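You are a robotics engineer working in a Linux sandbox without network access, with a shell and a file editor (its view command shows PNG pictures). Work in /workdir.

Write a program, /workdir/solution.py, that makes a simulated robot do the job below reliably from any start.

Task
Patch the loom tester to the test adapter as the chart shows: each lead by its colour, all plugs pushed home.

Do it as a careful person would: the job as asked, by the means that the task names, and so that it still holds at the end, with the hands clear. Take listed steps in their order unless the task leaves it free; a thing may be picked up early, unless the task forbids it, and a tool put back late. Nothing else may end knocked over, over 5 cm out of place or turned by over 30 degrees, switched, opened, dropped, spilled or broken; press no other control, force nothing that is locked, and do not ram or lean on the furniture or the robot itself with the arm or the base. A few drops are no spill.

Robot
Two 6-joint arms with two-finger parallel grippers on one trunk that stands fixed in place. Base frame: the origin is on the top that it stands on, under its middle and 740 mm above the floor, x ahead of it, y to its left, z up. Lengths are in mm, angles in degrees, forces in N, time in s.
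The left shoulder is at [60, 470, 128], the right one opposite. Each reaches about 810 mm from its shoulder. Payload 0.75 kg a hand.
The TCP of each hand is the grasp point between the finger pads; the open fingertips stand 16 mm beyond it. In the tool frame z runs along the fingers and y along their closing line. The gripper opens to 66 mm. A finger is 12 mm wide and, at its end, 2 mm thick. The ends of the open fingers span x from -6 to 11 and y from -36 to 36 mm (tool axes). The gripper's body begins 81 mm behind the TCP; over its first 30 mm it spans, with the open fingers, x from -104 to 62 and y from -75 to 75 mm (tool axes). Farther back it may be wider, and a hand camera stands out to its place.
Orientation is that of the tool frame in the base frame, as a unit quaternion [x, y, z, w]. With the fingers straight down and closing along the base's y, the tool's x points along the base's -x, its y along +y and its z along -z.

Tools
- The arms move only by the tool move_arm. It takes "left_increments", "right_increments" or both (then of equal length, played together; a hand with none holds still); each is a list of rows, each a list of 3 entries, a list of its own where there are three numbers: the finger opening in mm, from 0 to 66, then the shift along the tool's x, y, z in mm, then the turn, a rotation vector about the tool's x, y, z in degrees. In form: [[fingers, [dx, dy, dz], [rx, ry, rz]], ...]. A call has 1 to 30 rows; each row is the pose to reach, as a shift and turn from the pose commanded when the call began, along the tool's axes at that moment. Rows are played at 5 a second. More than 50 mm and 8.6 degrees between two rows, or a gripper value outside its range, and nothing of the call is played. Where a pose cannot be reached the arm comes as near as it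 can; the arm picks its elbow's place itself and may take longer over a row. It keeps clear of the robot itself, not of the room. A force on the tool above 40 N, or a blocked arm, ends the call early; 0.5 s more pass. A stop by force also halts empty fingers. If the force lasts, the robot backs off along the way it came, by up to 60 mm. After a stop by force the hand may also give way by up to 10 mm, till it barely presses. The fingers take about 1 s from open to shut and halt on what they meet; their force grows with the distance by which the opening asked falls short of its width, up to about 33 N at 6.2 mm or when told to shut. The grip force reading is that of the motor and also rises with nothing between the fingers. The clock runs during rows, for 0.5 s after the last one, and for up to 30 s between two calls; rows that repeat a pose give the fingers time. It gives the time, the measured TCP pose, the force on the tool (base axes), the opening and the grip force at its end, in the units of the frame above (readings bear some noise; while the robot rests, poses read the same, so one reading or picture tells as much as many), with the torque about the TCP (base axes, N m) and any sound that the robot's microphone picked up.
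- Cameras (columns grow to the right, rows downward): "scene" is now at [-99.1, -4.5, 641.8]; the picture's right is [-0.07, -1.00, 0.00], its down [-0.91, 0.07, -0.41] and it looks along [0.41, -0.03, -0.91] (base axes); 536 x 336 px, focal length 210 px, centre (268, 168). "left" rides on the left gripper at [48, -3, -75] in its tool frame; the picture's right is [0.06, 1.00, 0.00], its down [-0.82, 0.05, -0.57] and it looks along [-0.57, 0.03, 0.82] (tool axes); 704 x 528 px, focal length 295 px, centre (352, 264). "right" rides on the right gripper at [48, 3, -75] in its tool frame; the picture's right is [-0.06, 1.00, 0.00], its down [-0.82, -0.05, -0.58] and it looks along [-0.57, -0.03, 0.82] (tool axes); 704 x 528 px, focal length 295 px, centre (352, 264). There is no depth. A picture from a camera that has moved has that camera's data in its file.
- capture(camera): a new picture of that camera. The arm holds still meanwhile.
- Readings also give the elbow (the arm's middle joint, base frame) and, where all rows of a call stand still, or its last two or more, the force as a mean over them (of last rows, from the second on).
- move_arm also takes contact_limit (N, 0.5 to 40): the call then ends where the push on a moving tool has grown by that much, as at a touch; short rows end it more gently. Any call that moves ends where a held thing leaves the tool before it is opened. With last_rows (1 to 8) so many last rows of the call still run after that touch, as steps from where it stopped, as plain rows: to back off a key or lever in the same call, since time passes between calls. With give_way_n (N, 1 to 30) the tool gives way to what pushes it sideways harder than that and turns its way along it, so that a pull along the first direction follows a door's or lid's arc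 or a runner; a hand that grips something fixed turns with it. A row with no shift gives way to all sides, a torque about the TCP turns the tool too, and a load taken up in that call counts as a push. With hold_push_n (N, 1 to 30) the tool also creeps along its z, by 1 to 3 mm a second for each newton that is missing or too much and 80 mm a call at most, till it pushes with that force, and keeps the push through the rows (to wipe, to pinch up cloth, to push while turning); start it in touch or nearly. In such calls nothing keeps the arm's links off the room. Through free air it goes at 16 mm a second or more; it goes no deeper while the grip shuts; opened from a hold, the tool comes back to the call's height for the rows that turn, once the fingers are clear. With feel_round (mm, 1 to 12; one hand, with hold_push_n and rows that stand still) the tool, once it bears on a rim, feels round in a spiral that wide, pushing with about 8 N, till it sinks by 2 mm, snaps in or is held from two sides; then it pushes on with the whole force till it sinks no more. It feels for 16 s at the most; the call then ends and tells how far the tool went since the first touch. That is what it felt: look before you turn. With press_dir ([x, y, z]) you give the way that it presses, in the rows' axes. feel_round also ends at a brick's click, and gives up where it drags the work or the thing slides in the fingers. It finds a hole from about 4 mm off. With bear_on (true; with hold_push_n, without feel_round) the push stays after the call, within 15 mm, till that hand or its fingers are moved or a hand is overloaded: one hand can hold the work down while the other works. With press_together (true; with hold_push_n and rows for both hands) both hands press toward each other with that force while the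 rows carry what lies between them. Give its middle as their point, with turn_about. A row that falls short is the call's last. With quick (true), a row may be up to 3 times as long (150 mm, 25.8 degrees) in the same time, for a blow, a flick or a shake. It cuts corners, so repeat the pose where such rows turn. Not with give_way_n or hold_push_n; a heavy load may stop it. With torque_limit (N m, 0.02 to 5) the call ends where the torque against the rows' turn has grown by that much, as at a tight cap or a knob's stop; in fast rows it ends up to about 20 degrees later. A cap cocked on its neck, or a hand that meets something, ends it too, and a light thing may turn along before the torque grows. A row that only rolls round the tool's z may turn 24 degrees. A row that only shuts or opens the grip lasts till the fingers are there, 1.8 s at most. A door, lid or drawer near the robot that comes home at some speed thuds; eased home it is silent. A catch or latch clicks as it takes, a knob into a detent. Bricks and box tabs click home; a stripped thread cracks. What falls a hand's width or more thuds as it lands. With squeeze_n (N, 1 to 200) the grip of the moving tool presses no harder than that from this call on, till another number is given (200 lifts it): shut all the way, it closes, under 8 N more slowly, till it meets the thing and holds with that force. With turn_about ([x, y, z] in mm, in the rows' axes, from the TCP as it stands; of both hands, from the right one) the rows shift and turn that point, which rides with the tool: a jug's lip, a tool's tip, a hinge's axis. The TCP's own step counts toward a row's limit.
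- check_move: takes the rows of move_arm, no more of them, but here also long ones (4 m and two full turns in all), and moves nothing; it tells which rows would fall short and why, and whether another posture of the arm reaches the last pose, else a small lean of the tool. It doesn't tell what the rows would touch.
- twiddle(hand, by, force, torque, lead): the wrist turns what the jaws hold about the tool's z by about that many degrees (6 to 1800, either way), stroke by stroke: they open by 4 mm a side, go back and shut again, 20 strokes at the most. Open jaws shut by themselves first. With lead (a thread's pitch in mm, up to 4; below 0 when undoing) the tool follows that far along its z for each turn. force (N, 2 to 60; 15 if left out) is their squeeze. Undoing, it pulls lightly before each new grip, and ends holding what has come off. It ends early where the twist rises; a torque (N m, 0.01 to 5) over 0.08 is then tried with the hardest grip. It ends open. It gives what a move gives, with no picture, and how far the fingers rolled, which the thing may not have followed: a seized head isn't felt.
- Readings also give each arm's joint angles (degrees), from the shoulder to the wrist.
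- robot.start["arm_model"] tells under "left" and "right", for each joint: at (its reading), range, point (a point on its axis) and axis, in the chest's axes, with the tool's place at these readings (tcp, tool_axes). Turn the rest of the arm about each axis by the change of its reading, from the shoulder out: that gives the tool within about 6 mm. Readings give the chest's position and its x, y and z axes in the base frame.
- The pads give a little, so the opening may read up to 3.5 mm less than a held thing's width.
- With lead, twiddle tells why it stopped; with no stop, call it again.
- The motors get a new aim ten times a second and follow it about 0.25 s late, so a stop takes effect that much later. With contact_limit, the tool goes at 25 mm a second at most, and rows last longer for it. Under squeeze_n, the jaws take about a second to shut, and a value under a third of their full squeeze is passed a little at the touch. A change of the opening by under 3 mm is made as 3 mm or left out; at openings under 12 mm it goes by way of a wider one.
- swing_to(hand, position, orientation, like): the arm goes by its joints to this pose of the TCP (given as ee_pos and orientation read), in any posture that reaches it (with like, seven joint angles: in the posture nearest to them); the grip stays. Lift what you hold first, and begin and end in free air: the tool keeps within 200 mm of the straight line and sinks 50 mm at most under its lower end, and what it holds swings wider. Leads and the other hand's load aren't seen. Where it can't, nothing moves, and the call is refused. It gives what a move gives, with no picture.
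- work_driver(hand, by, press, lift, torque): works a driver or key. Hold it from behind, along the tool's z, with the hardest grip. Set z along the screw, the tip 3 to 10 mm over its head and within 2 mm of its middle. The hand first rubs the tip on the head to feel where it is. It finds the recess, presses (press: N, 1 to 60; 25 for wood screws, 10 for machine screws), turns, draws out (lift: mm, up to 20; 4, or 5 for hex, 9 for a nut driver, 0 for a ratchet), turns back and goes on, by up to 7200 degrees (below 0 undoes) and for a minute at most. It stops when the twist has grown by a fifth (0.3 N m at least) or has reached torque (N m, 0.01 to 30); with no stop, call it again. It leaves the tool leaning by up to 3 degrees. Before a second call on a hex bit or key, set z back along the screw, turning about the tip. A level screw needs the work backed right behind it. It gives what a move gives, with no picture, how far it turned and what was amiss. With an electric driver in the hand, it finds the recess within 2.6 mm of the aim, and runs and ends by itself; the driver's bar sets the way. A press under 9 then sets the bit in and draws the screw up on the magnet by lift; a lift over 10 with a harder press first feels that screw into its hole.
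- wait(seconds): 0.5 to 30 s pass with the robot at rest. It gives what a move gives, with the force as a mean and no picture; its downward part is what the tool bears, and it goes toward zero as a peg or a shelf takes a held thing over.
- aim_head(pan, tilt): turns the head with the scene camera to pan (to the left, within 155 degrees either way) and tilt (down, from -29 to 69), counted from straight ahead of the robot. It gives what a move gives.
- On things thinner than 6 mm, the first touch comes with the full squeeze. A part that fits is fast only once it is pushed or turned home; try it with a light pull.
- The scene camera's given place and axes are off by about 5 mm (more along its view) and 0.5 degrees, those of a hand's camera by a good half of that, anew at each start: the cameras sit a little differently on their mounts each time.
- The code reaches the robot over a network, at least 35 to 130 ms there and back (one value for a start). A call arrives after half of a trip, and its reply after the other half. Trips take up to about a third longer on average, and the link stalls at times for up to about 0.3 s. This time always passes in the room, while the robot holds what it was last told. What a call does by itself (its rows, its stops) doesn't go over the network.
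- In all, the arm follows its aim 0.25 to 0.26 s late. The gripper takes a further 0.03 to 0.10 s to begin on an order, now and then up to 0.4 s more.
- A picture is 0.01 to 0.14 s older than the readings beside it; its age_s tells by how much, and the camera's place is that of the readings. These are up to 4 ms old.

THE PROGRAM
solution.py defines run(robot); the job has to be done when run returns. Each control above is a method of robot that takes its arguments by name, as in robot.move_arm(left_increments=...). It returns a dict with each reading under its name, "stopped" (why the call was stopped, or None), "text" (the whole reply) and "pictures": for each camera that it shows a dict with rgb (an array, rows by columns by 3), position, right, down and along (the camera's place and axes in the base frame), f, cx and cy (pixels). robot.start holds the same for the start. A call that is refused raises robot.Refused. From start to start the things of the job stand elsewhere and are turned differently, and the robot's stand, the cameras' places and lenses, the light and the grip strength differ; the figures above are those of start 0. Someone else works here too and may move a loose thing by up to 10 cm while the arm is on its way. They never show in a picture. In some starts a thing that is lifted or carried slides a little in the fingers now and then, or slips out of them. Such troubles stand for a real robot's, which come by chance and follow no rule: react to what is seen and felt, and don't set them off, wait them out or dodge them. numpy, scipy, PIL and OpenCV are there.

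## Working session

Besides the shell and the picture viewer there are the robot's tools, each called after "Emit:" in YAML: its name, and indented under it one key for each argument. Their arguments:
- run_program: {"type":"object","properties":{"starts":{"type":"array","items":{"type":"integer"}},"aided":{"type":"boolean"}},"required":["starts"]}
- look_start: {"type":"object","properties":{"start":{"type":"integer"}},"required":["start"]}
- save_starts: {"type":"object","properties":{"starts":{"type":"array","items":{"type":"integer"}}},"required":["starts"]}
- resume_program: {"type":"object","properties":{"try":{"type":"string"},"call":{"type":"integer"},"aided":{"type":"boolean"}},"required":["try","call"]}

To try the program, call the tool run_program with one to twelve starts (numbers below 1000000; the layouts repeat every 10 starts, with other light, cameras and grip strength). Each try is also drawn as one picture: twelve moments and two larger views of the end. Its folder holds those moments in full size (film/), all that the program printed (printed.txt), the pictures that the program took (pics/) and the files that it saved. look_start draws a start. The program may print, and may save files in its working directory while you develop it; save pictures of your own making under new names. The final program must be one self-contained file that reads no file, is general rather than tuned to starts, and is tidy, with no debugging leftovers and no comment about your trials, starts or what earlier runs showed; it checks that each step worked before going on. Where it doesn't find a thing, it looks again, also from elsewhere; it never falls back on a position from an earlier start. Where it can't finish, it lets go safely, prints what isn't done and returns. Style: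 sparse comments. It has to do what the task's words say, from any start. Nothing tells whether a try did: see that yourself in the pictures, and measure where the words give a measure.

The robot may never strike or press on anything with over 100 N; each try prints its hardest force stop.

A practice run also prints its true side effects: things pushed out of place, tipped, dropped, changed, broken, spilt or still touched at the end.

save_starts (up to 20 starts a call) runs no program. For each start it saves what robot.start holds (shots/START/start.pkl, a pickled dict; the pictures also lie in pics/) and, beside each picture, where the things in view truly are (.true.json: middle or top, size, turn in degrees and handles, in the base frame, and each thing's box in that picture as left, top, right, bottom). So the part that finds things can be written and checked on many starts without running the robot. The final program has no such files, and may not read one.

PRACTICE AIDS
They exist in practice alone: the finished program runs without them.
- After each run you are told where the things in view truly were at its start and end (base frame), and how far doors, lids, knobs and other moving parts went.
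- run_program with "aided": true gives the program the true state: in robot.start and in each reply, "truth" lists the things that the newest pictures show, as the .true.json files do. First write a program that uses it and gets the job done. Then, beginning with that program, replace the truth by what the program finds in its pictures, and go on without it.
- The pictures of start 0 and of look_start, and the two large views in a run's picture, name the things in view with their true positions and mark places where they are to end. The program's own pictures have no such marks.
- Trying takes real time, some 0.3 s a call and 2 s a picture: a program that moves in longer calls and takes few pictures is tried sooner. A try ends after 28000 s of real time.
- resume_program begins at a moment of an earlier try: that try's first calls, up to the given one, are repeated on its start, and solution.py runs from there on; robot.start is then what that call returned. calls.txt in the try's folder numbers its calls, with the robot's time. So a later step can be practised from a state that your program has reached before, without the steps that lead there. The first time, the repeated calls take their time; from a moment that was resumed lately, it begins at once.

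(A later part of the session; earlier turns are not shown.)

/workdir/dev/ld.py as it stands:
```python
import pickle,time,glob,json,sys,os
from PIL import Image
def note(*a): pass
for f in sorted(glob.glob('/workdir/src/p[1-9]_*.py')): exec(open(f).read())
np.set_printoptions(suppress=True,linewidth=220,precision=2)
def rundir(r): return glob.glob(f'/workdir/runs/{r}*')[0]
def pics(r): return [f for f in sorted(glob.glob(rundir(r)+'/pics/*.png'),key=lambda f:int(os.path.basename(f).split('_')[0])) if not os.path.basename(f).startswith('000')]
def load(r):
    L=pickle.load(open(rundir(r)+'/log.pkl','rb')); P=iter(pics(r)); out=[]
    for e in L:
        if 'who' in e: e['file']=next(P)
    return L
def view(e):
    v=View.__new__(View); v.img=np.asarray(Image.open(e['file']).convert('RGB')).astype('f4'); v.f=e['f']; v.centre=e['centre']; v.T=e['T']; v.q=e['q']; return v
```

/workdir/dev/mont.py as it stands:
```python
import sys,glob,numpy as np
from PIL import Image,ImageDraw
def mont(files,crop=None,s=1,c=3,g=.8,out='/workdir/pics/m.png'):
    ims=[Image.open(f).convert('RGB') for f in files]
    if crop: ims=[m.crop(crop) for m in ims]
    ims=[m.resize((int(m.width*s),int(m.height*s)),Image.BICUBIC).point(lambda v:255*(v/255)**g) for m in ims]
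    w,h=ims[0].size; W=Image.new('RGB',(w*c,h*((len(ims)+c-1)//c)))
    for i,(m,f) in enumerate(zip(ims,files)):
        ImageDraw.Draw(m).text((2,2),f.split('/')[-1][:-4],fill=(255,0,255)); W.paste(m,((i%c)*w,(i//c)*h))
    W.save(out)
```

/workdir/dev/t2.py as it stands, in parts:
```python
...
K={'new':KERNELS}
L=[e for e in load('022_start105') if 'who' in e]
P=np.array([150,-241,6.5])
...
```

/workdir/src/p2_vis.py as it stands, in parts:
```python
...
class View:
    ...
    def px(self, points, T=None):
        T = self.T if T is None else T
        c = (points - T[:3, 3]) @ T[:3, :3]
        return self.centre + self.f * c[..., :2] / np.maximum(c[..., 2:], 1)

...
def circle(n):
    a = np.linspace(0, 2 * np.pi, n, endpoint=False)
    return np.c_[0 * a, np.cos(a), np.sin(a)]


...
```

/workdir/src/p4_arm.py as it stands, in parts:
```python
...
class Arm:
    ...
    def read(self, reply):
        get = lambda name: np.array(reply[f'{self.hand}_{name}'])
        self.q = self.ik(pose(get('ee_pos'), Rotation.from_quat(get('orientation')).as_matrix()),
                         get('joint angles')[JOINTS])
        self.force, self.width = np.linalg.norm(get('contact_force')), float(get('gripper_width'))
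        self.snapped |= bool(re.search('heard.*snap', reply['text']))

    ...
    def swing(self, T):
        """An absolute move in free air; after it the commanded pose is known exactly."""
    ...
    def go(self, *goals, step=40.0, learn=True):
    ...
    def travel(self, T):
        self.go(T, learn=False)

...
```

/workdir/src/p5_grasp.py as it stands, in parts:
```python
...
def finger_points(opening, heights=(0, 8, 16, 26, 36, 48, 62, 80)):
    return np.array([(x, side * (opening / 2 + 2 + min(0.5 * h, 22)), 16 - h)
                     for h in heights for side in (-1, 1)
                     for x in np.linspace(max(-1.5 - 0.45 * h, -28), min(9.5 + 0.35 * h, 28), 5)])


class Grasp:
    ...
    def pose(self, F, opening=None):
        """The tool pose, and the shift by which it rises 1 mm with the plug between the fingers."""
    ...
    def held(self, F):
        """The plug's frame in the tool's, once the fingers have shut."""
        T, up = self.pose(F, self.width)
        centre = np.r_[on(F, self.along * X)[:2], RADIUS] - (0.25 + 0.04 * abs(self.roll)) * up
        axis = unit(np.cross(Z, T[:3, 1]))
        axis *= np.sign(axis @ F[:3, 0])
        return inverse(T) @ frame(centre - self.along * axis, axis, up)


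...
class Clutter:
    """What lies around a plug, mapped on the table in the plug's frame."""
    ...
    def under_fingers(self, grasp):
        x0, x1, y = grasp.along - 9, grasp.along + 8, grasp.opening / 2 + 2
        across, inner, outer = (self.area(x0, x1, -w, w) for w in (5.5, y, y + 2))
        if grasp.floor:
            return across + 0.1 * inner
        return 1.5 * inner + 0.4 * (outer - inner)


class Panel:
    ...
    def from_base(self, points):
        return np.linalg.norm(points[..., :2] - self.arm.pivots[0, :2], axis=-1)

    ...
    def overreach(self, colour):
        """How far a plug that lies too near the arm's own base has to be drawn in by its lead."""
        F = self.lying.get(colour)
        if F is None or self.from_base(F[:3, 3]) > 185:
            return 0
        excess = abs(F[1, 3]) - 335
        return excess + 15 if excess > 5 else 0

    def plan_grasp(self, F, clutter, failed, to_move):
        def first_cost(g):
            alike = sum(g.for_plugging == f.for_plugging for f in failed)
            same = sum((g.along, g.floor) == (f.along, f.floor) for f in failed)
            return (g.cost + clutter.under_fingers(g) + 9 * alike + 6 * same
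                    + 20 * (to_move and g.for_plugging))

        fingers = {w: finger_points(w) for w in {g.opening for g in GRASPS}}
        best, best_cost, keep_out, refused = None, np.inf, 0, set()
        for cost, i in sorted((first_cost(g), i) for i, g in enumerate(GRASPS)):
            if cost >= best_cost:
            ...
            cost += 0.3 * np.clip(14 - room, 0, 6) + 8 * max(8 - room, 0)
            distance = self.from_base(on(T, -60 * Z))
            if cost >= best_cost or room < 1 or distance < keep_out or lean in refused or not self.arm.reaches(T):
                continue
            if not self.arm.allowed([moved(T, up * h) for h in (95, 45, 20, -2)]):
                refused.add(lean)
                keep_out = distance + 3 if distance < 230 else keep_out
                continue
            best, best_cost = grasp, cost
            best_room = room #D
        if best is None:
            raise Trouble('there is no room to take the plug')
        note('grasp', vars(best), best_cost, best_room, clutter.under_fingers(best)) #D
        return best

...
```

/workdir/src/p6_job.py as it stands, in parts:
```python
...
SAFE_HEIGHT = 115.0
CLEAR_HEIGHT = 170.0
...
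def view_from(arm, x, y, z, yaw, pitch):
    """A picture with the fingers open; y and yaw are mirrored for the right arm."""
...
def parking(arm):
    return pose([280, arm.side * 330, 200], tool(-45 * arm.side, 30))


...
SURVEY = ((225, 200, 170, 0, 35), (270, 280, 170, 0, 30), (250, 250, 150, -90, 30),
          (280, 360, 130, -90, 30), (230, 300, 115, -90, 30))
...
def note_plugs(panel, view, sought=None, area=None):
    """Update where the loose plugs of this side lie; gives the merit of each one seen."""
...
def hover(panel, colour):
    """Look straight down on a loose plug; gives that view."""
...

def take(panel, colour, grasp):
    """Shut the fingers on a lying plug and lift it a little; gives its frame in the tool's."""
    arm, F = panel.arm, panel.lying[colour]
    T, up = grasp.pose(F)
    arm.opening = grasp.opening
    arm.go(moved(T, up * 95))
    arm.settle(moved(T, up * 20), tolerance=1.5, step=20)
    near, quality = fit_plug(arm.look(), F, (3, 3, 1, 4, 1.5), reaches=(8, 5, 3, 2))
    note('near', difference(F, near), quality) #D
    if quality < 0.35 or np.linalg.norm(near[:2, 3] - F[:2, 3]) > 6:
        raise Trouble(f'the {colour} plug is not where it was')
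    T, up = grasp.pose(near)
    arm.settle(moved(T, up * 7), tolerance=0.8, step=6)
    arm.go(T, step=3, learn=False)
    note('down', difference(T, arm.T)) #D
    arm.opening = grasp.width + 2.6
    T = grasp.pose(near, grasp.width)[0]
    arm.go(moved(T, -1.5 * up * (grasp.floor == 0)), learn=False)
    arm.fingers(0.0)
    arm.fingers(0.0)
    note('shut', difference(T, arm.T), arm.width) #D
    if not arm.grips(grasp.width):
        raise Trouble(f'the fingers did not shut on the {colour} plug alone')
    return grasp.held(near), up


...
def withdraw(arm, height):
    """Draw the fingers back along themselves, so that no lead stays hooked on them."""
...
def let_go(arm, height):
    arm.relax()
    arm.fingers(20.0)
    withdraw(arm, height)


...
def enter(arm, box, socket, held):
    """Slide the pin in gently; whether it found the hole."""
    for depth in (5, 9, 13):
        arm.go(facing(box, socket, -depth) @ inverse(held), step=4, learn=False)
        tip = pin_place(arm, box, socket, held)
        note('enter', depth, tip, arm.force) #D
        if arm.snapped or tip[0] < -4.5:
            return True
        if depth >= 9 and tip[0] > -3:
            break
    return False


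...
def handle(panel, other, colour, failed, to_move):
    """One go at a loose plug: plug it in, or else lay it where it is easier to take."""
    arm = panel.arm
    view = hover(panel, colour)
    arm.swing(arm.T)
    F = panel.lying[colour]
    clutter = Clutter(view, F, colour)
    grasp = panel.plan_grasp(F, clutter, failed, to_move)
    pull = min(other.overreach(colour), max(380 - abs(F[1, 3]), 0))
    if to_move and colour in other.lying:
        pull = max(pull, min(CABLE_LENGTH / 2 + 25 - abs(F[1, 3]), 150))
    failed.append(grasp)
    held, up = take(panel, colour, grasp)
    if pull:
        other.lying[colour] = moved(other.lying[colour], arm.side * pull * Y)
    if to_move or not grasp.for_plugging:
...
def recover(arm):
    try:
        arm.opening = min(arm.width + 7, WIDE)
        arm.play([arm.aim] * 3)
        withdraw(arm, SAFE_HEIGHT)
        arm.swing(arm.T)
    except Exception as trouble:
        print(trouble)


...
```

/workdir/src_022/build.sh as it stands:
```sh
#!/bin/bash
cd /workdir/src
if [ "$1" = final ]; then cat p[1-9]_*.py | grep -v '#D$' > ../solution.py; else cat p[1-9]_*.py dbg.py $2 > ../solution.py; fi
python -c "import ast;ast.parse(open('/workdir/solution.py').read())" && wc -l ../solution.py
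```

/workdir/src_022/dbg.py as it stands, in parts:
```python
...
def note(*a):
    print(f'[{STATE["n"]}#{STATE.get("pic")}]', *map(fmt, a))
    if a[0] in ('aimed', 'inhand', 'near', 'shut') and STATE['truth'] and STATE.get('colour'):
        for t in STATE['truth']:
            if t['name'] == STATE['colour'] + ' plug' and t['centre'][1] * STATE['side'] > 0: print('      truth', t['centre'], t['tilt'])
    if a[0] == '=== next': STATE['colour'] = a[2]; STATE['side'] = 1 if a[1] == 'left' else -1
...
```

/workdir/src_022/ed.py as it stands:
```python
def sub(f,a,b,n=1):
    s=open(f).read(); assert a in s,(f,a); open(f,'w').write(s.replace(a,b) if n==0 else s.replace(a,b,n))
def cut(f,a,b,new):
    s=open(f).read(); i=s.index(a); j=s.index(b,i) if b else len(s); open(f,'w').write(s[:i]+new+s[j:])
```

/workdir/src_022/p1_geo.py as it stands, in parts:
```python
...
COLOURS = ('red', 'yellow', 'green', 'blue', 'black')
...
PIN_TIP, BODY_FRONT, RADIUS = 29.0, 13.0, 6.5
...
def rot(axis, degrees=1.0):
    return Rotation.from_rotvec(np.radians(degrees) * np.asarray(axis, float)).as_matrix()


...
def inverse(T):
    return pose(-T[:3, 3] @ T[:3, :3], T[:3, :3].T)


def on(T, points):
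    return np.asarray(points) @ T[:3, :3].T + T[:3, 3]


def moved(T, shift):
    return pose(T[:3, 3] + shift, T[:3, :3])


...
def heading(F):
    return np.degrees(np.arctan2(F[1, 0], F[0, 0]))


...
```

```bash
cd /workdir && python dev/dig.py 023; python - <<'E'
exec(open('dev/ld.py').read()); exec(open('dev/mont.py').read())
mont([pics(f'023_start{s}')[-1] for s in (111,113,115,117)],crop=(130,0,580,300),s=1.5,c=2,g=.7)
E
for s in 111 113 115 117; do grep ' seat ' runs/023_start$s/printed.txt | tail -2; done
```

```text
023_start110 35:Lred pull113 g(30,29,0,1,17) F11 | 65:Rred g(30,-8,0,-3,24) F11 | 99:Lgre pull71 g(30,0,0,1,17,hi) F12 | 134:Rgre g(25,-29,0,-3,24) F10 | 172:Lyel pull23 g(30,22,8,-3,24) F10 | 211:Ryel g(0,-29,0,-3,24) move(40,0) | 238:Ryel g(30,-15,0,-3,24) F11 | 273:Rbla pull33 F11 | 304:Lbla g(30,8,0,-3,24) F10 | 338:Rblu F11 | 374:Lblu F11 | final | All ten plugs are home. | calls 435 robot s 625.1 cpu 85
023_start111 38:Rbla g(30,-22,0,-3,24) F12 | 76:Lyel g(30,22,0,-3,24) F15 | 119:Ryel g(0,-29,0,26,10) move(115,-40) | 141:Lbla g(25,15,0,-3,24) F15 | 180:Ryel F10 | 215:Lgre pull121 F11 | 249:Rgre F12 | 283:Lred F11 | 315:Rred F11 | 350:Lblu F15 | 386:Rblu F13 | final | All ten plugs are home. | calls 449 robot s 677.1 cpu 85
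023_start112 35:Ryel pull21 g(0,-22,0,26,14) move(90.00,-36.00) | 54:Lyel g(0,15,0,26,14) move(105,40) | 74:Lgre g(30,8,0,-3,24) F10 | 109:Rgre g(30,-8,0,-3,24) F11 | 150:Lred F15 | 191:Rbla F11 | 228:Lbla F10 | 260:Rblu thud STOP !!the right arm was stopped in row 8 (right hand): the held thing left t | 281:Rblu | 285:Lyel F11 | 317:Ryel g(30,-8,-8,-3,24) F12 | 353:Rred F13 | 392:Lblu F15 | 429:Rblu g(30,0,0,1,24) F12 | final | All ten plugs are home. | calls 491 robot s 733.2 cpu 86
023_start113 35:Lgre pull98 g(30,22,0,-10,17) F10 | 66:Rbla pull99 g(0,0,0,-3,17,hi) move(90.00,-99.06) | 85:Ryel g(30,-15,0,-3,24) F10 | 123:Lyel g(30,0,0,-3,24,hi) wide miss miss F12 | 174:Rgre g(30,-8,-8,-3,24) F13 | 216:Lbla g(25,15,0,-3,24) F10 | 253:Rbla g(30,0,0,-3,17,hi) F11 | 287:Lred g(30,0,0,-3,17) F11 | 319:Rred F11 | 354:Rblu F13 | 391:Lblu F15 | final | All ten plugs are home. | calls 449 robot s 661.6 cpu 81
023_start114 32:Lbla g(30,29,0,1,24) F15 | 68:Rbla g(30,0,0,-10,17) F11 | 101:Ryel pull39 g(0,-8,0,26,14) move(105.00,-38.57) | 118:Lgre pull25 g(30,8,0,-3,24) F11 | 151:Rgre g(30,-8,0,-3,24) STOP !!the right arm was stopped in row 7 (right hand): the held thing left t | 170:Rgre | 176:Lyel g(30,15,0,-3,24) F11 | 208:Rgre g(30,-8,0,1,24) F12 | 245:Ryel F10 | 272:Rblu F11 | 304:Lblu F10 | 336:Lred pull123 g(30,0,0,-10,20,hi) F11 | 366:Rred F11 | final | All ten plugs are home. | calls 420 robot s 623.2 cpu 82
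023_start115 38:Rbla pull38 g(0,0,0,-3,24,hi) STOP !!the right arm was stopped in row 3 (right hand): the force on the tool | 51:Rbla pull38 g(0,0,0,1,24,hi) move(50.00,-52.64) | 72:Lbla g(30,29,0,1,24) F15 | 111:Ryel g(0,-15,0,26,14) move(110,-40) | 133:Lyel g(0,22,0,26,14) move(110,20) | 155:Lgre pull26 g(30,15,0,-3,24) F10 | 189:Rgre g(0,0,0,-3,24,hi) move(45,-20) | 207:Rgre g(30,-8,0,-3,24) F10 | 244:Rbla g(30,0,-16,-3,24,hi) F13 | 287:Rblu F11 | 320:Lblu F12 | 350:Rred g(30,0,0,1,24) F13 | 386:Lred F12 | 421:Ryel F12 | 457:Lyel g(30,0,0,1,20,hi) miss miss F15 | final | All ten plugs are home. | calls 532 robot s 765.9 cpu 88
023_start116 35:Lgre pull78 g(0,29,0,26,10) move(115.00,78.17) | 54:Ryel pull52 g(30,-29,0,-10,24) F12 | 92:Lyel g(30,22,0,-3,24) F11 | 125:Rgre F12 | 156:Lgre F13 | 196:Lred g(30,0,0,-3,24,hi) F11 | 228:Rred F10 | 262:Lbla F11 | 302:Rbla F12 | 337:Rblu F11 | 375:Lblu F11 | final | All ten plugs are home. | calls 436 robot s 673.1 cpu 84
023_start117 32:Ryel g(30,-29,-8,-3,24) F12 | 76:Lyel g(0,29,0,26,14) move(115,40) | 95:Lgre g(30,0,0,-3,17,hi) F11 | 130:Rgre F10 | 160:Lyel F10 | 198:Lred F11 | 230:Rred F12 | 264:Rbla pull55 g(30,0,0,-7,17) wide F11 | 303:Lbla F10 | 337:Rblu F11 | 375:Lblu F15 | final | All ten plugs are home. | calls 433 robot s 645.0 cpu 78
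023_start118 46:Lred pull49 g(0,29,0,26,10) move(125.00,49.06) | 64:Rbla g(30,-15,0,-10,20) F12 | 104:Lgre g(30,8,0,-3,20) F13 | 138:Lyel g(30,22,0,-3,24) F11 | 168:Rblu pull103 g(25,-29,0,-10,17) F13 | 208:Ryel g(0,-15,0,26,14) move(60,40) | 228:Ryel g(30,-15,-16,-3,24) F11 | 263:Rred g(30,-29,0,-3,24) F10 | 292:Lbla g(30,15,0,-10,24) F11 | 325:Rgre F12 | 360:Lblu F13 | 392:Lred F13 | final | All ten plugs are home. | calls 453 robot s 663.9 cpu 88
023_start119 35:Rgre g(30,-8,0,-3,24) F11 | 65:Ryel g(0,0,0,7,24,hi) move(50,0) | 85:Lgre g(30,8,0,-3,24) F10 | 120:Rbla miss miss miss F10 | 174:Lred pull64 g(0,0,0,26,14) move(35.00,79.06) | 191:Rred g(30,-8,0,-3,24) F11 | 227:Lyel g(30,29,0,-10,24) F15 | 263:Lbla F10 | 295:Ryel F13 | 334:Lred F12 | 368:Rblu F11 | 404:Lblu F12 | final | All ten plugs are home. | calls 465 robot s 683.0 cpu 84
[446#66] seat blue [ 0.6 -0.2 -0.2] 0.92 1.00
[448#67] seat black [ 0.1 -0.  -1.1] 0.97 0.99
[446#69] seat blue [0.5 0.1 0.1] 0.93 1.00
[448#70] seat black [ 0.1 -0.  -0.7] 0.99 0.95
[529#76] seat blue [ 0.3  0.1 -0.1] 0.99 1.00
[531#77] seat black [ 0.3 -0.2 -0.9] 0.96 0.99
[430#65] seat blue [-0.3  0.5  0. ] 0.90 1.00
[432#66] seat black [-0.3  0.1 -1. ] 0.67 0.88
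```

View /workdir/pics/m.png

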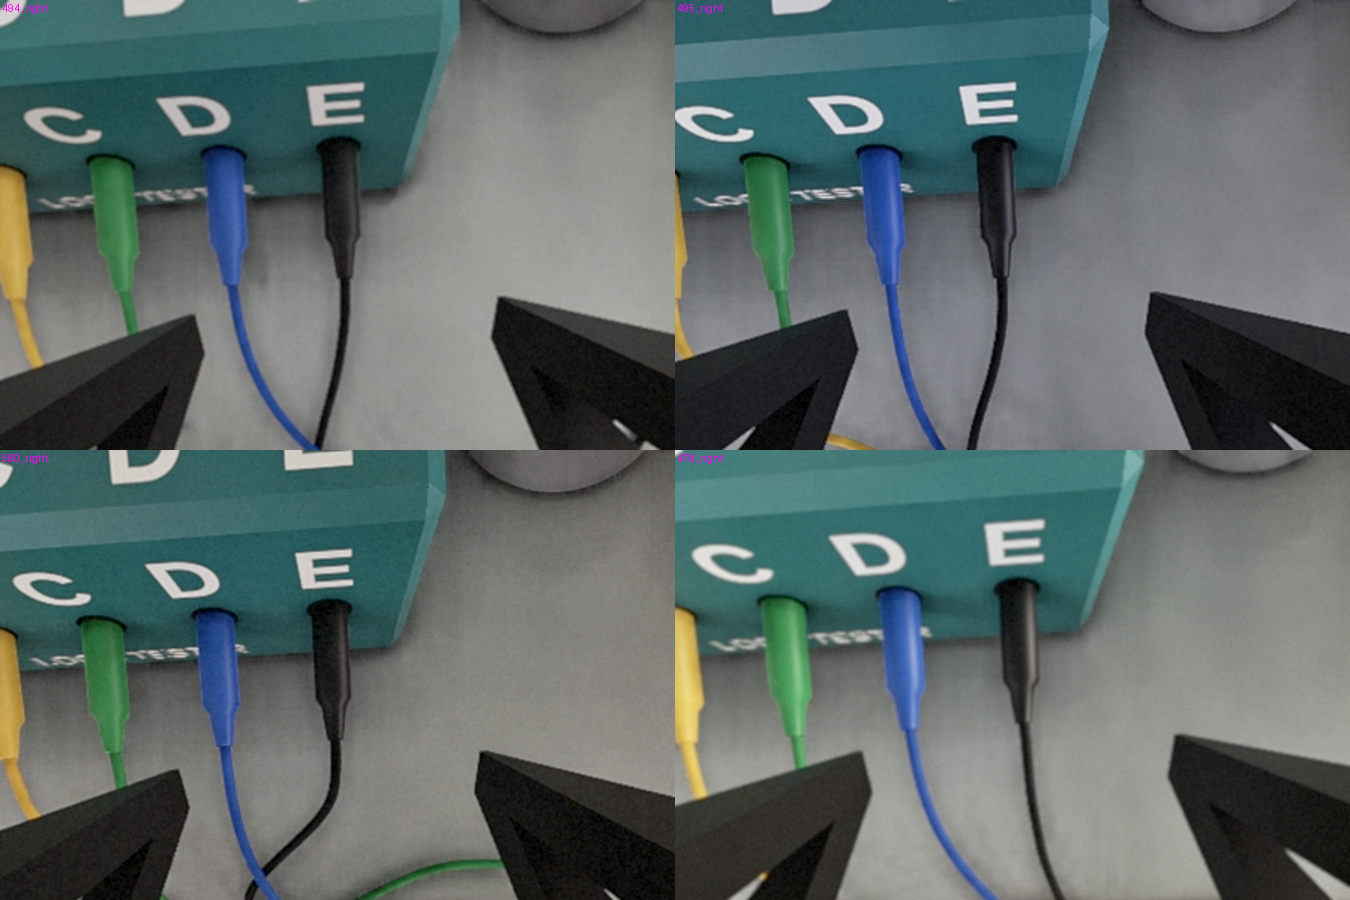

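```bash
cd /workdir && awk '/^\[38#/,/^\[72#/' runs/023_start115/printed.txt | cut -c1-240 | tail -n +1 | head -34; grep calib runs/023_start115/printed.txt | tail -1 | cut -c1-140; python - <<'E'
exec(open('dev/ld.py').read()); exec(open('dev/mont.py').read())
L=[e for e in load('023_start115') if 'who' in e and 38<=e['n']<66]
for e in L: print(e['n'],e['who'],e['tool'][:3,3],e['q'])
mont([e['file'] for e in L][:4],s=1,c=2,g=.7)
E
```

```text
[38#14] options ((-28.07 1 black) (-12.76 0 yellow) (3.84 0 green) (12.75 1 blue))
[38#14] === next right black () 37.64
[40#15] plugs {yellow:(118.29 -321.92 -96.41 2.32) black:(149.29 -242.32 -90.17 1.74)}
[43#15] grasp {pitch:0 roll:0 skew:0 along:-3 opening:24 floor:3.50 width:11.40 for_plugging:False cost:25.00} 48.62 6.50 9.83
[46#15] settle 1 1.47
[47#16] near [-0.5 -0.3 -0.3  0.1 -0.  -0.3] 0.73
   [48] move_arm: stopped in row 3 (right hand): the force on the tool passed its limit at 62 N (the readings are from after the
black plug, right side: the right arm was stopped in row 3 (right hand): the force on the tool passed its limit at 62 N (the readings are from after the stop); the commanded pose is now the measured one
[51#16] options ((-16.05 1 black) (-12.72 0 yellow) (3.84 0 green) (12.75 1 blue))
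[51#16] === next right black () 37.64
[53#17] plugs {yellow:(118.29 -322.11 -96.60 2.30) black:(149.36 -242.41 -90.23 1.68)}
[56#17] grasp {pitch:0 roll:0 skew:0 along:1 opening:24 floor:3.50 width:11.40 for_plugging:False cost:26.20} 59.50 6.50 10.50
[58#17] settle 0 1.26
[59#18] near [-0.4 -0.2 -0.6  0.3 -0.  -0.2] 0.78
[64#18] settle 4 0.97
[65#18] down [ 0.4 -0.7  2.4 -0.  -0.1  0.4]
[68#18] shut [ 0.  -0.2  2.2  0.3  0.2  0.4] 11.40
[68#18] place (31.06 50.00 -52.64)
[72#18] options ((-27.64 0 black) (-21.60 1 yellow) (-12.68 0 yellow) (3.84 0 green))
[37#14] calib [  -0.     0.2   -0.    -0.3    0.1   -3.1    1.4    0.3    1.3   -0.4   -0.1    0.1  110.3 -181.2   -0. ] 3 (5 4 7 3) 0.19 [1
40 view_from/hover [ 146.76 -226.45  114.62] [ 74.94   1.82 113.79  -5.56  88.75 -10.38]
47 take/handle [ 148.74 -236.34   40.6 ] [ 69.1   -7.78 137.66   0.49  49.71 -17.98]
53 view_from/hover [ 147.35 -228.11  115.45] [ 74.84   1.43 114.08  -5.72  88.73 -10.59]
59 take/handle [ 149.42 -238.91   38.89] [ 68.89  -7.92 138.23   0.25  49.25 -17.97]
```

View /workdir/pics/m.png

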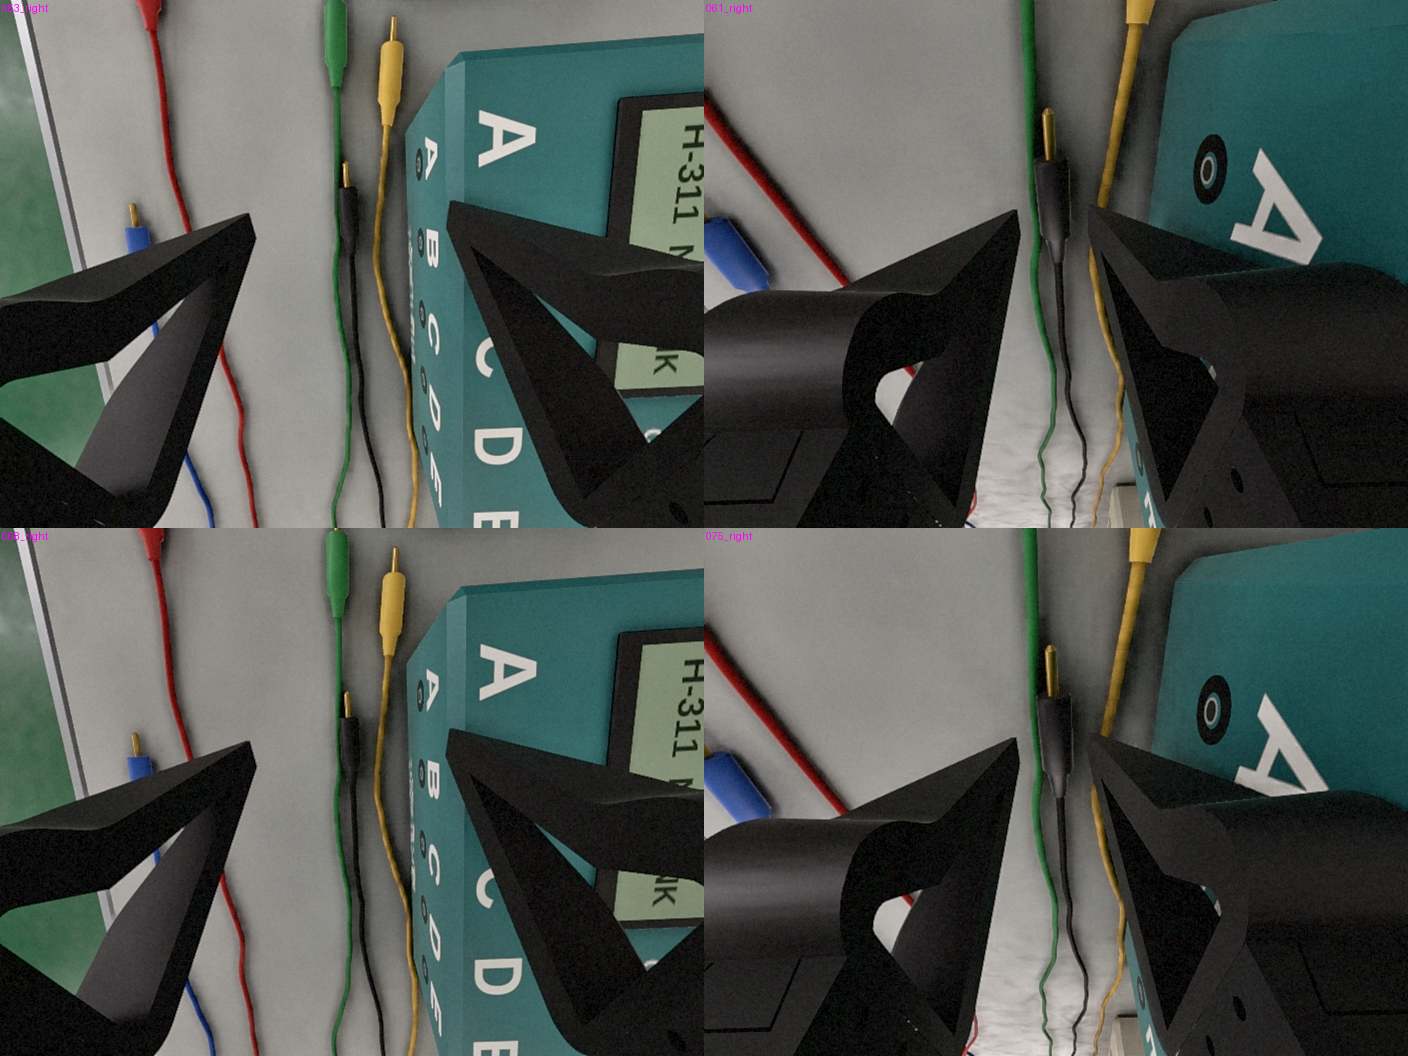

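```bash
cd /workdir && python - <<'E'
exec(open('dev/ld.py').read()); exec(open('dev/mont.py').read())
L=[e for e in load('022_start105') if 'who' in e and e['hand']=='right']
a=[e for e in L if 10<e['width']<13][0]; b=[e for e in L if 22<e['width']<26][0]
print(a['width'],b['width'],a['f'],a['centre'],(inverse(a['tool'])@a['T']).round(3))
# overlay of the finger model
ims=[]
for e in (a,b):
    v=view(e); im=(255*(v.img/255)**.55).astype('u1').copy(); w=e['width']+(1.6 if e['width']<13 else 0)
    for u in range(0,704,50): cv2.line(im,(u,0),(u,8),(255,0,255)); cv2.putText(im,str(u),(u,20),0,.35,(255,0,255))
    for u in range(0,528,50): cv2.line(im,(0,u),(8,u),(255,0,255)); cv2.putText(im,str(u),(10,u),0,.35,(255,0,255))
    for p in v.px(on(e['tool'],finger_points(w))): cv2.circle(im,tuple(int(x) for x in p.clip(-999,999)),2,(0,255,0),-1)
    ims.append(im)
Image.fromarray(np.vstack(ims)).resize((1056,1584)).save('pics/m.png')
E
```

```text
11.5 24.4 294.6 [351.5 263.5] [[ -0.06  -0.81  -0.58  50.09]
 [  1.    -0.05  -0.03   3.3 ]
 [ -0.    -0.58   0.81 -81.72]
 [  0.     0.     0.     1.  ]]
```

View /workdir/pics/m.png

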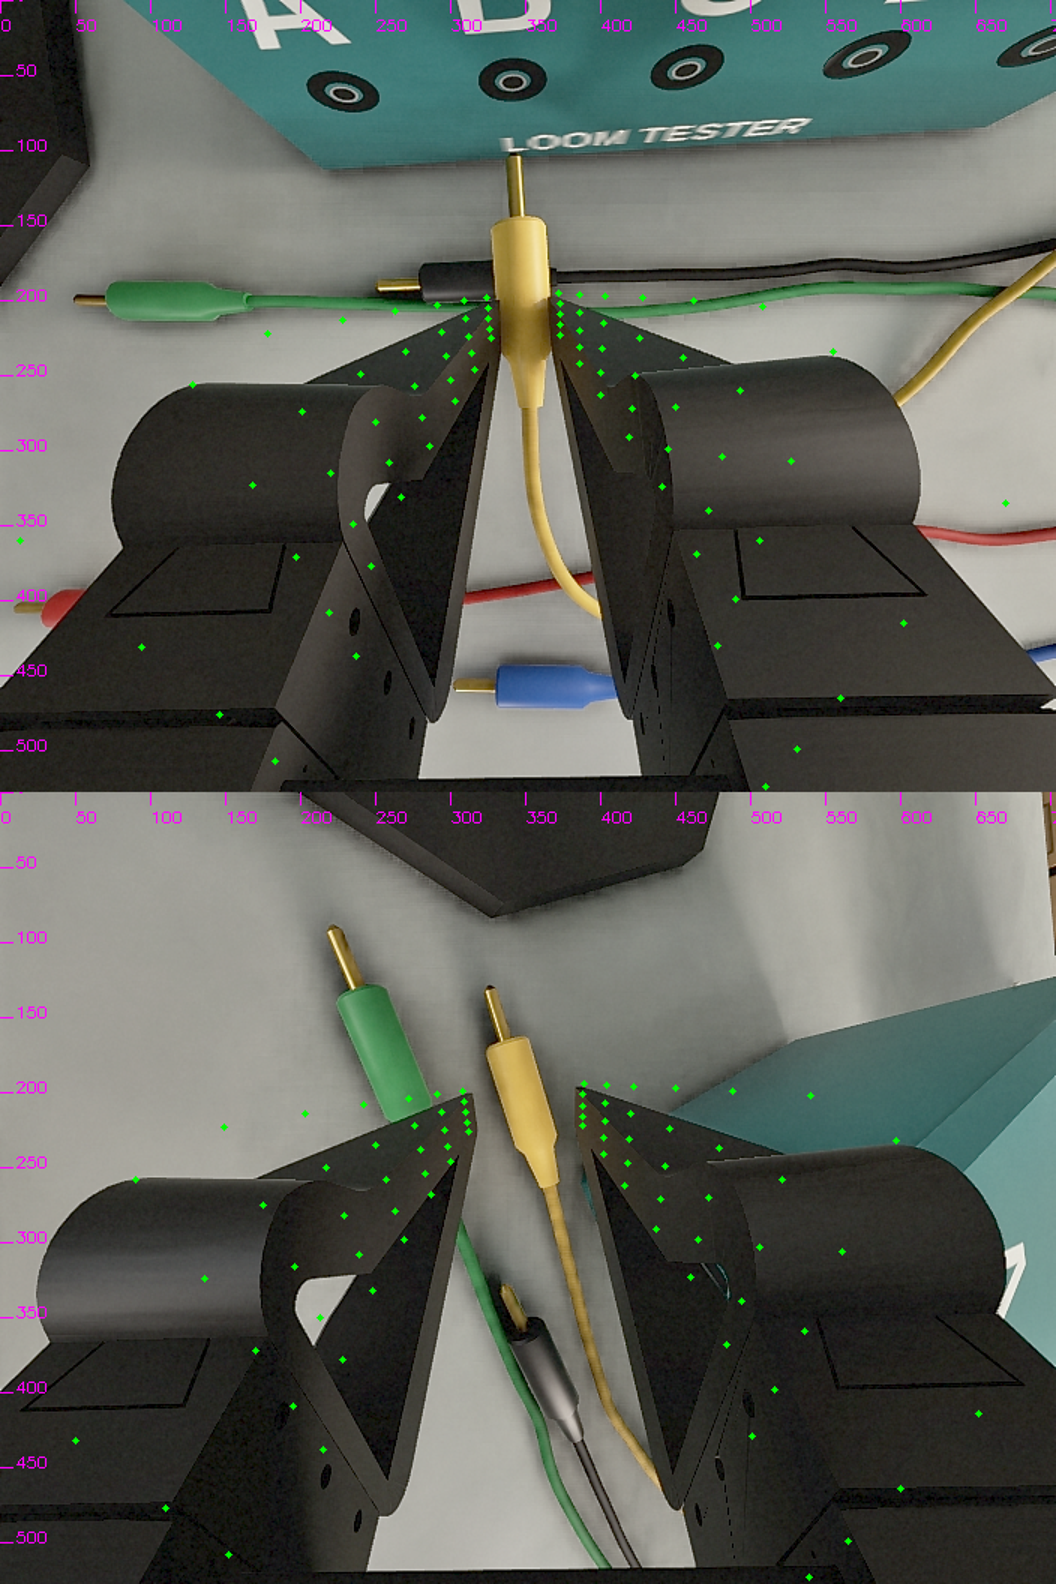

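```bash
cd /workdir && grep -h ' grasp {' runs/02[0-3]*/printed.txt | sed 's/.*grasp {//; s/ width.*}//' | awk '{print $(NF-1), $0}' | sort -n | head -22 | cut -c1-120; grep -h ' grasp {' runs/02[0-3]*/printed.txt | wc -l; grep -h 'out of reach' runs/023*/printed.txt | wc -l; grep -h -E ' down \[' runs/02[23]*/printed.txt | sed 's/.*down \[//; s/\]//' | awk '{d=sqrt($1*$1+$2*$2); if (d>1.8||$3>2.6) print}' | head
```

```text
1.02 pitch:30 roll:29 skew:8 along:-3 opening:20 floor:0 65.10 1.02 0.00
2.73 pitch:0 roll:29 skew:0 along:26 opening:10 floor:0 88.03 2.73 9.00
2.84 pitch:0 roll:29 skew:0 along:26 opening:10 floor:0 96.13 2.84 18.00
3.00 pitch:30 roll:0 skew:16 along:-3 opening:24 floor:3.50 64.83 3.00 6.20
3.30 pitch:30 roll:29 skew:0 along:-3 opening:17 floor:0 for_plugging:True cost:6.35} 45.75 3.30 0.00
4.00 pitch:0 roll:0 skew:0 along:1 opening:17 floor:3.50 75.29 4.00 13.33
4.22 pitch:0 roll:0 skew:8 along:-7 opening:24 floor:3.50 75.60 4.22 5.95
4.60 pitch:30 roll:29 skew:0 along:1 opening:17 floor:0 94.75 4.60 58.23
5.18 pitch:30 roll:29 skew:0 along:1 opening:17 floor:0 96.78 5.18 64.85
5.37 pitch:0 roll:0 skew:8 along:-10 opening:20 floor:3.50 59.67 5.37 6.62
5.45 pitch:30 roll:29 skew:0 along:1 opening:17 floor:0 70.33 5.45 40.55
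6.34 pitch:30 roll:0 skew:-16 along:-10 opening:24 floor:3.50 24.51 6.34 5.50
6.50 pitch:0 roll:0 skew:0 along:-3 opening:17 floor:3.50 48.55 6.50 7.75
6.50 pitch:0 roll:0 skew:0 along:-3 opening:17 floor:3.50 50.78 6.50 9.98
6.50 pitch:0 roll:0 skew:0 along:-3 opening:17 floor:3.50 57.28 6.50 16.48
6.50 pitch:0 roll:0 skew:0 along:-3 opening:17 floor:3.50 for_plugging:False cost:27.00} 47.17 6.50 6.38
6.50 pitch:0 roll:0 skew:0 along:-3 opening:20 floor:3.50 for_plugging:False cost:25.70} 45.20 6.50 5.70
6.50 pitch:0 roll:0 skew:0 along:-3 opening:24 floor:3.50 48.62 6.50 9.83
6.50 pitch:0 roll:0 skew:0 along:1 opening:24 floor:3.50 59.50 6.50 10.50
6.50 pitch:0 roll:0 skew:0 along:7 opening:24 floor:3.50 for_plugging:False cost:28.00} 44.35 6.50 2.55
6.71 pitch:10 roll:29 skew:0 along:7 opening:17 floor:0 for_plugging:False cost:29.35} 78.10 6.71 36.62
6.72 pitch:0 roll:-29 skew:0 along:26 opening:10 floor:0 50.50 6.72 3.38
337
1
-2.8 -0.5  0.6 -0.3  0.2 -0.1
-1.1  1.6  1.2  0.5  0.3 -0.1
 1.6  1.1  3.   0.2 -0.2  0.9
 4.5 -0.3  7.3  0.2 -0.   0.3
-0.4 -0.1  2.9  0.3 -0.2  0.2
 2.9 -0.1  0.9 -0.  -0.2  0.2
 2.1  0.3  1.  -0.1 -0.1 -0.1
 2.  -0.1  2.2  0.2 -0.  -0.3
```

```bash
cd /workdir && awk '/^\[120#/,/^\[174#/' runs/023_start119/printed.txt | grep -E 'inhand|rings|aimed|enter 9|push 6|shut' | cut -c1-140; echo;  awk '/^\[123#/,/^\[174#/' runs/023_start113/printed.txt | grep -E 'inhand|aimed|enter 9|push 6|shut' | cut -c1-140; echo; awk '/^\[457#/,/^\[510#/' runs/023_start115/printed.txt | grep -E 'inhand|aimed|enter 9|push 6|shut' | cut -c1-140;  echo; awk '/^\[240#/,/^\[283#/' runs/022_start109/printed.txt | grep -E 'inhand|aimed|enter 9|push 6|shut' | cut -c1-140
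```

```text
[134#25] shut [-2.3  1.5  0.2 -0.1  0.3  0.2] 11.60
[138#26] inhand [ 0.6  0.1 -0. ] [ 0.1 -0.1 -0.1] 0.96
[138#26] rings [ 0.2  0.  -0.7  0.  -0.1  0. ] [ 0.2  0.  -0.7] [1. 1.] pitch 30.06
[142#26] aimed 0 0 [ 149.9 -102.7   44.7]
[144#26] enter 9 [-2.  -0.1 -0.3] 14.34
[147#27] inhand [-0.  0. -0.] [0. 0. 0.] 0.95
[147#27] rings [ 0.1  0.1 -0.6  0.  -0.1 -0. ] [ 0.1  0.1 -0.6] [1. 1.] pitch 30.05
[148#27] aimed 0 2.50 [ 149.4 -103.2   46.7]
[150#27] enter 9 [-1.4 -0.5 -1.3] 15.69
[154#28] inhand [-0. -0. -0.] [-0.2 -0.  -0.2] 0.95
[154#28] rings [ 0.3  0.1 -0.3  0.  -0.1 -0. ] [ 0.3  0.1 -0.3] [1. 1.] pitch 30.10
[157#28] aimed 0 -2.50 [ 149.9 -103.2   41.9]
[159#28] enter 9 [-0.4 -0.4 -0.1] 19.50
[162#29] inhand [ 0.  0. -0.] [-0.2 -0.1  0.1] 0.94
[162#29] rings [ 0.1 -0.1 -0.5  0.  -0.1  0. ] [ 0.1 -0.1 -0.4] [1. 1.] pitch 30.17
[164#29] aimed 2 1 [ 149.3 -101.3   45.8]
[166#29] enter 9 [-5.1 -1.6 -0.6] 16.17
[167#29] push 6 [-9.1  0.2  0.5] [0.  0.1 0.2] [ 9.3 12.2 -4.6] False

[141#26] shut [ 0.  -0.7  0.1 -0.1  0.1  0.1] 11.50
[145#27] inhand [ 0.8 -0.2  0. ] [-0.  -0.   0.1] 0.66
[145#27] inhand wide [0.4 0.  2.1] [-0.  -8.1 -0.1] 0.79
[147#28] inhand [ 0. -0. -0.] [ 0.5  0.1 -0. ] 0.77
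[150#28] aimed 0 0 [142.4 219.   45.2]
[152#28] enter 9 [-0.3  0.1 -0.3] 21.81
[155#29] inhand [ 0.  0. -0.] [-0.   0.1  0.2] 0.78
[156#29] aimed 0 2.50 [142.6 219.   47.1]
[158#29] enter 9 [-0.6 -0.2 -0. ] 21.61
[161#30] inhand [-0.  0. -0.] [-0.2  0.   0.1] 0.78
[162#30] aimed 0 -2.50 [142.8 218.4  42.5]
[164#30] enter 9 [-5.   0.3 -0.4] 16.10
[165#30] push 6 [-5.1  0.6 -1.5] [ 0.1 -0.3  0.2] [  3.9   2.5 -12.4] False

[470#63] shut [-0.1  0.  -0.4  0.1  0.1 -0. ] 11.40
[474#64] inhand [ 0.8 -0.2  0. ] [0.1 0.  0.2] 0.73
[478#64] aimed 0 0 [154.  220.9  45.4]
[480#64] enter 9 [-2.   0.1 -0.4] 19.62
[484#65] inhand [-0. -0.  0.] [-0.1 -0.   0. ] 0.75
[487#65] aimed 0 2.50 [154.  220.1  47.7]
[489#65] enter 9 [-1.2  0.6  0.1] 20.56
[492#66] inhand [0. 0. 0.] [-0.1 -0.   0.1] 0.71
[494#66] aimed 0 -2.50 [153.7 220.7  43. ]
[496#66] enter 9 [-5.4 -0.2  0.7] 13.55
[497#66] push 6 [-6.3 -0.  -1.2] [ 0.2 -0.1  0.1] [-1.5  3.4 -8.3] False

[251#41] shut [-0.8 -0.6 -0.4 -0.2  0.1  0.2] 11.60
[255#42] inhand [ 1.  -0.2  0. ] [-0.2 -0.  -0. ] 0.73
[260#42] aimed 0 0 [137.  136.5  46.8]
[262#42] enter 9 [-2.6 -0.2 -1.1] 19.04
[265#43] inhand [-0.  0.  0.] [ 0.1 -0.   0.1] 0.69
[266#43] aimed 0 2.50 [137.5 136.9  48.9]
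[268#43] enter 9 [-1.7 -0.7  0.3] 15.74
[271#44] inhand [0. 0. 0.] [0.2 0.  0. ] 0.69
[272#44] aimed 0 -2.50 [137.7 136.6  43.9]
[274#44] enter 9 [-5.7 -0.4  0.2] 15.08
[275#44] push 6 [-8.4  0.  -0.5] [0.3 0.2 0.3] [  4.9  -1.4 -11.2] False
```

```bash
cd /workdir/src && python - <<'E'
exec(open('ed.py').read())
f='p5_grasp.py'
sub(f,'min(0.5 * h, 22)','min(0.5 * h, 25)')
sub(f,'''        centre = np.r_[on(F, self.along * X)[:2], RADIUS] - (0.25 + 0.04 * abs(self.roll)) * up
''','''        sinking = -1.0 if self.floor else 0.25 + 0.04 * abs(self.roll)
        centre = np.r_[on(F, self.along * X)[:2], RADIUS] - sinking * up
''')
sub(f,'''    def plan_grasp(self, F, clutter, failed, to_move):
''','''    def plan_grasp(self, F, clutter, failed, to_move):
        """The best grasp, and whether the hand passes close by something hard."""
''')
sub(f,'''            best, best_cost = grasp, cost
''','''            best, best_cost = (grasp, room < 11), cost
''')
sub(f,"note('grasp', vars(best), best_cost, best_room, clutter.under_fingers(best))","note('grasp', vars(best[0]), best_cost, best_room, clutter.under_fingers(best[0]))")
f='p6_job.py'
sub(f,'def take(panel, colour, grasp):\n    """Shut the fingers on a lying plug and lift it a little; gives its frame in the tool\'s."""','def take(panel, colour, grasp, tight):\n    """Shut the fingers on a lying plug; gives its frame in the tool\'s, and the way up."""')
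sub(f,'tolerance=1.5, step=20)','tolerance=1.5, step=5 if tight else 15)')
sub(f,'tolerance=0.8, step=6)','tolerance=0.8, step=3 if tight else 6)')
sub(f,'grasp = panel.plan_grasp(','grasp, tight = panel.plan_grasp(')
sub(f,'take(panel, colour, grasp)\n','take(panel, colour, grasp, tight)\n')
sub(f,'for depth in (5, 9, 13):','for depth in (5, 9, 12):')
sub(f,'tip[0] > -3:','tip[0] > -1.5:')
sub(f,'''        withdraw(arm, SAFE_HEIGHT)
        arm.swing''','''        withdraw(arm, CLEAR_HEIGHT)
        arm.swing''')
E
cat > scramble.py <<'E'

_patch = patch
def patch(panels):
    rng = np.random.default_rng(int(abs(panels[0].arm.offset.sum()) * 1e6) % 100000)
    for colour in rng.permutation(COLOURS)[:4]:
        colour = str(colour)
        try:
            i = int(np.argmax([-abs(p.lying[colour][1, 3]) if colour in p.lying else -999 for p in panels]))
            if rng.random() < 0.35 and colour in panels[1 - i].lying and not panels[1 - i].overreach(colour): i = 1 - i
            panel = panels[i]; arm = panel.arm
            panels[1 - i].arm.travel(parking(panels[1 - i].arm))
            view = hover(panel, colour); arm.swing(arm.T)
            F = panel.lying[colour]
            grasp, tight = panel.plan_grasp(F, Clutter(view, F, colour), [], False)
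            held, up = take(panel, colour, grasp, tight)
            while True:
                x, y = rng.uniform(150, 320), rng.uniform(abs(F[1, 3]) - 30, abs(F[1, 3]) + 140)
                if y < 420 and panel.from_base(np.array([x, arm.side * y, 0])) > 180: break
            shift = np.array([x, arm.side * y, F[2, 3]]) - F[:3, 3]
            T = arm.T; turn = rng.uniform(-30, 30) * (x > 200)
            E = moved(pose(T[:3, 3], rot(Z, turn) @ T[:3, :3]), shift)
            print('scramble', arm.hand, colour, x, y, turn)
            arm.go(moved(T, 20 * up), moved(E, 20 * Z), moved(E, 2 * Z), step=10, learn=False)
            let_go(arm, CLEAR_HEIGHT)
            panel.lying[colour] = moved(F, shift)
            if colour in panels[1 - i].lying: panels[1 - i].lying[colour] = moved(panels[1 - i].lying[colour], shift[1] * Y * (arm.side * shift[1] > 0))
        except Exception as e:
            print('scramble failed', colour, e); recover(arm)
    for panel in panels: panel.arm.travel(parking(panel.arm))
    for panel in panels:
        panel.lying.clear()
        for place in SURVEY: note_plugs(panel, view_from(panel.arm, *place))
        panel.arm.travel(parking(panel.arm))
    print('SCRAMBLED', [{c: np.r_[F[:2, 3], heading(F)].round().tolist() for c, F in p.lying.items()} for p in panels])
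    _patch(panels)
E
./build.sh x scramble.py
```

```text
1513 ../solution.py
```

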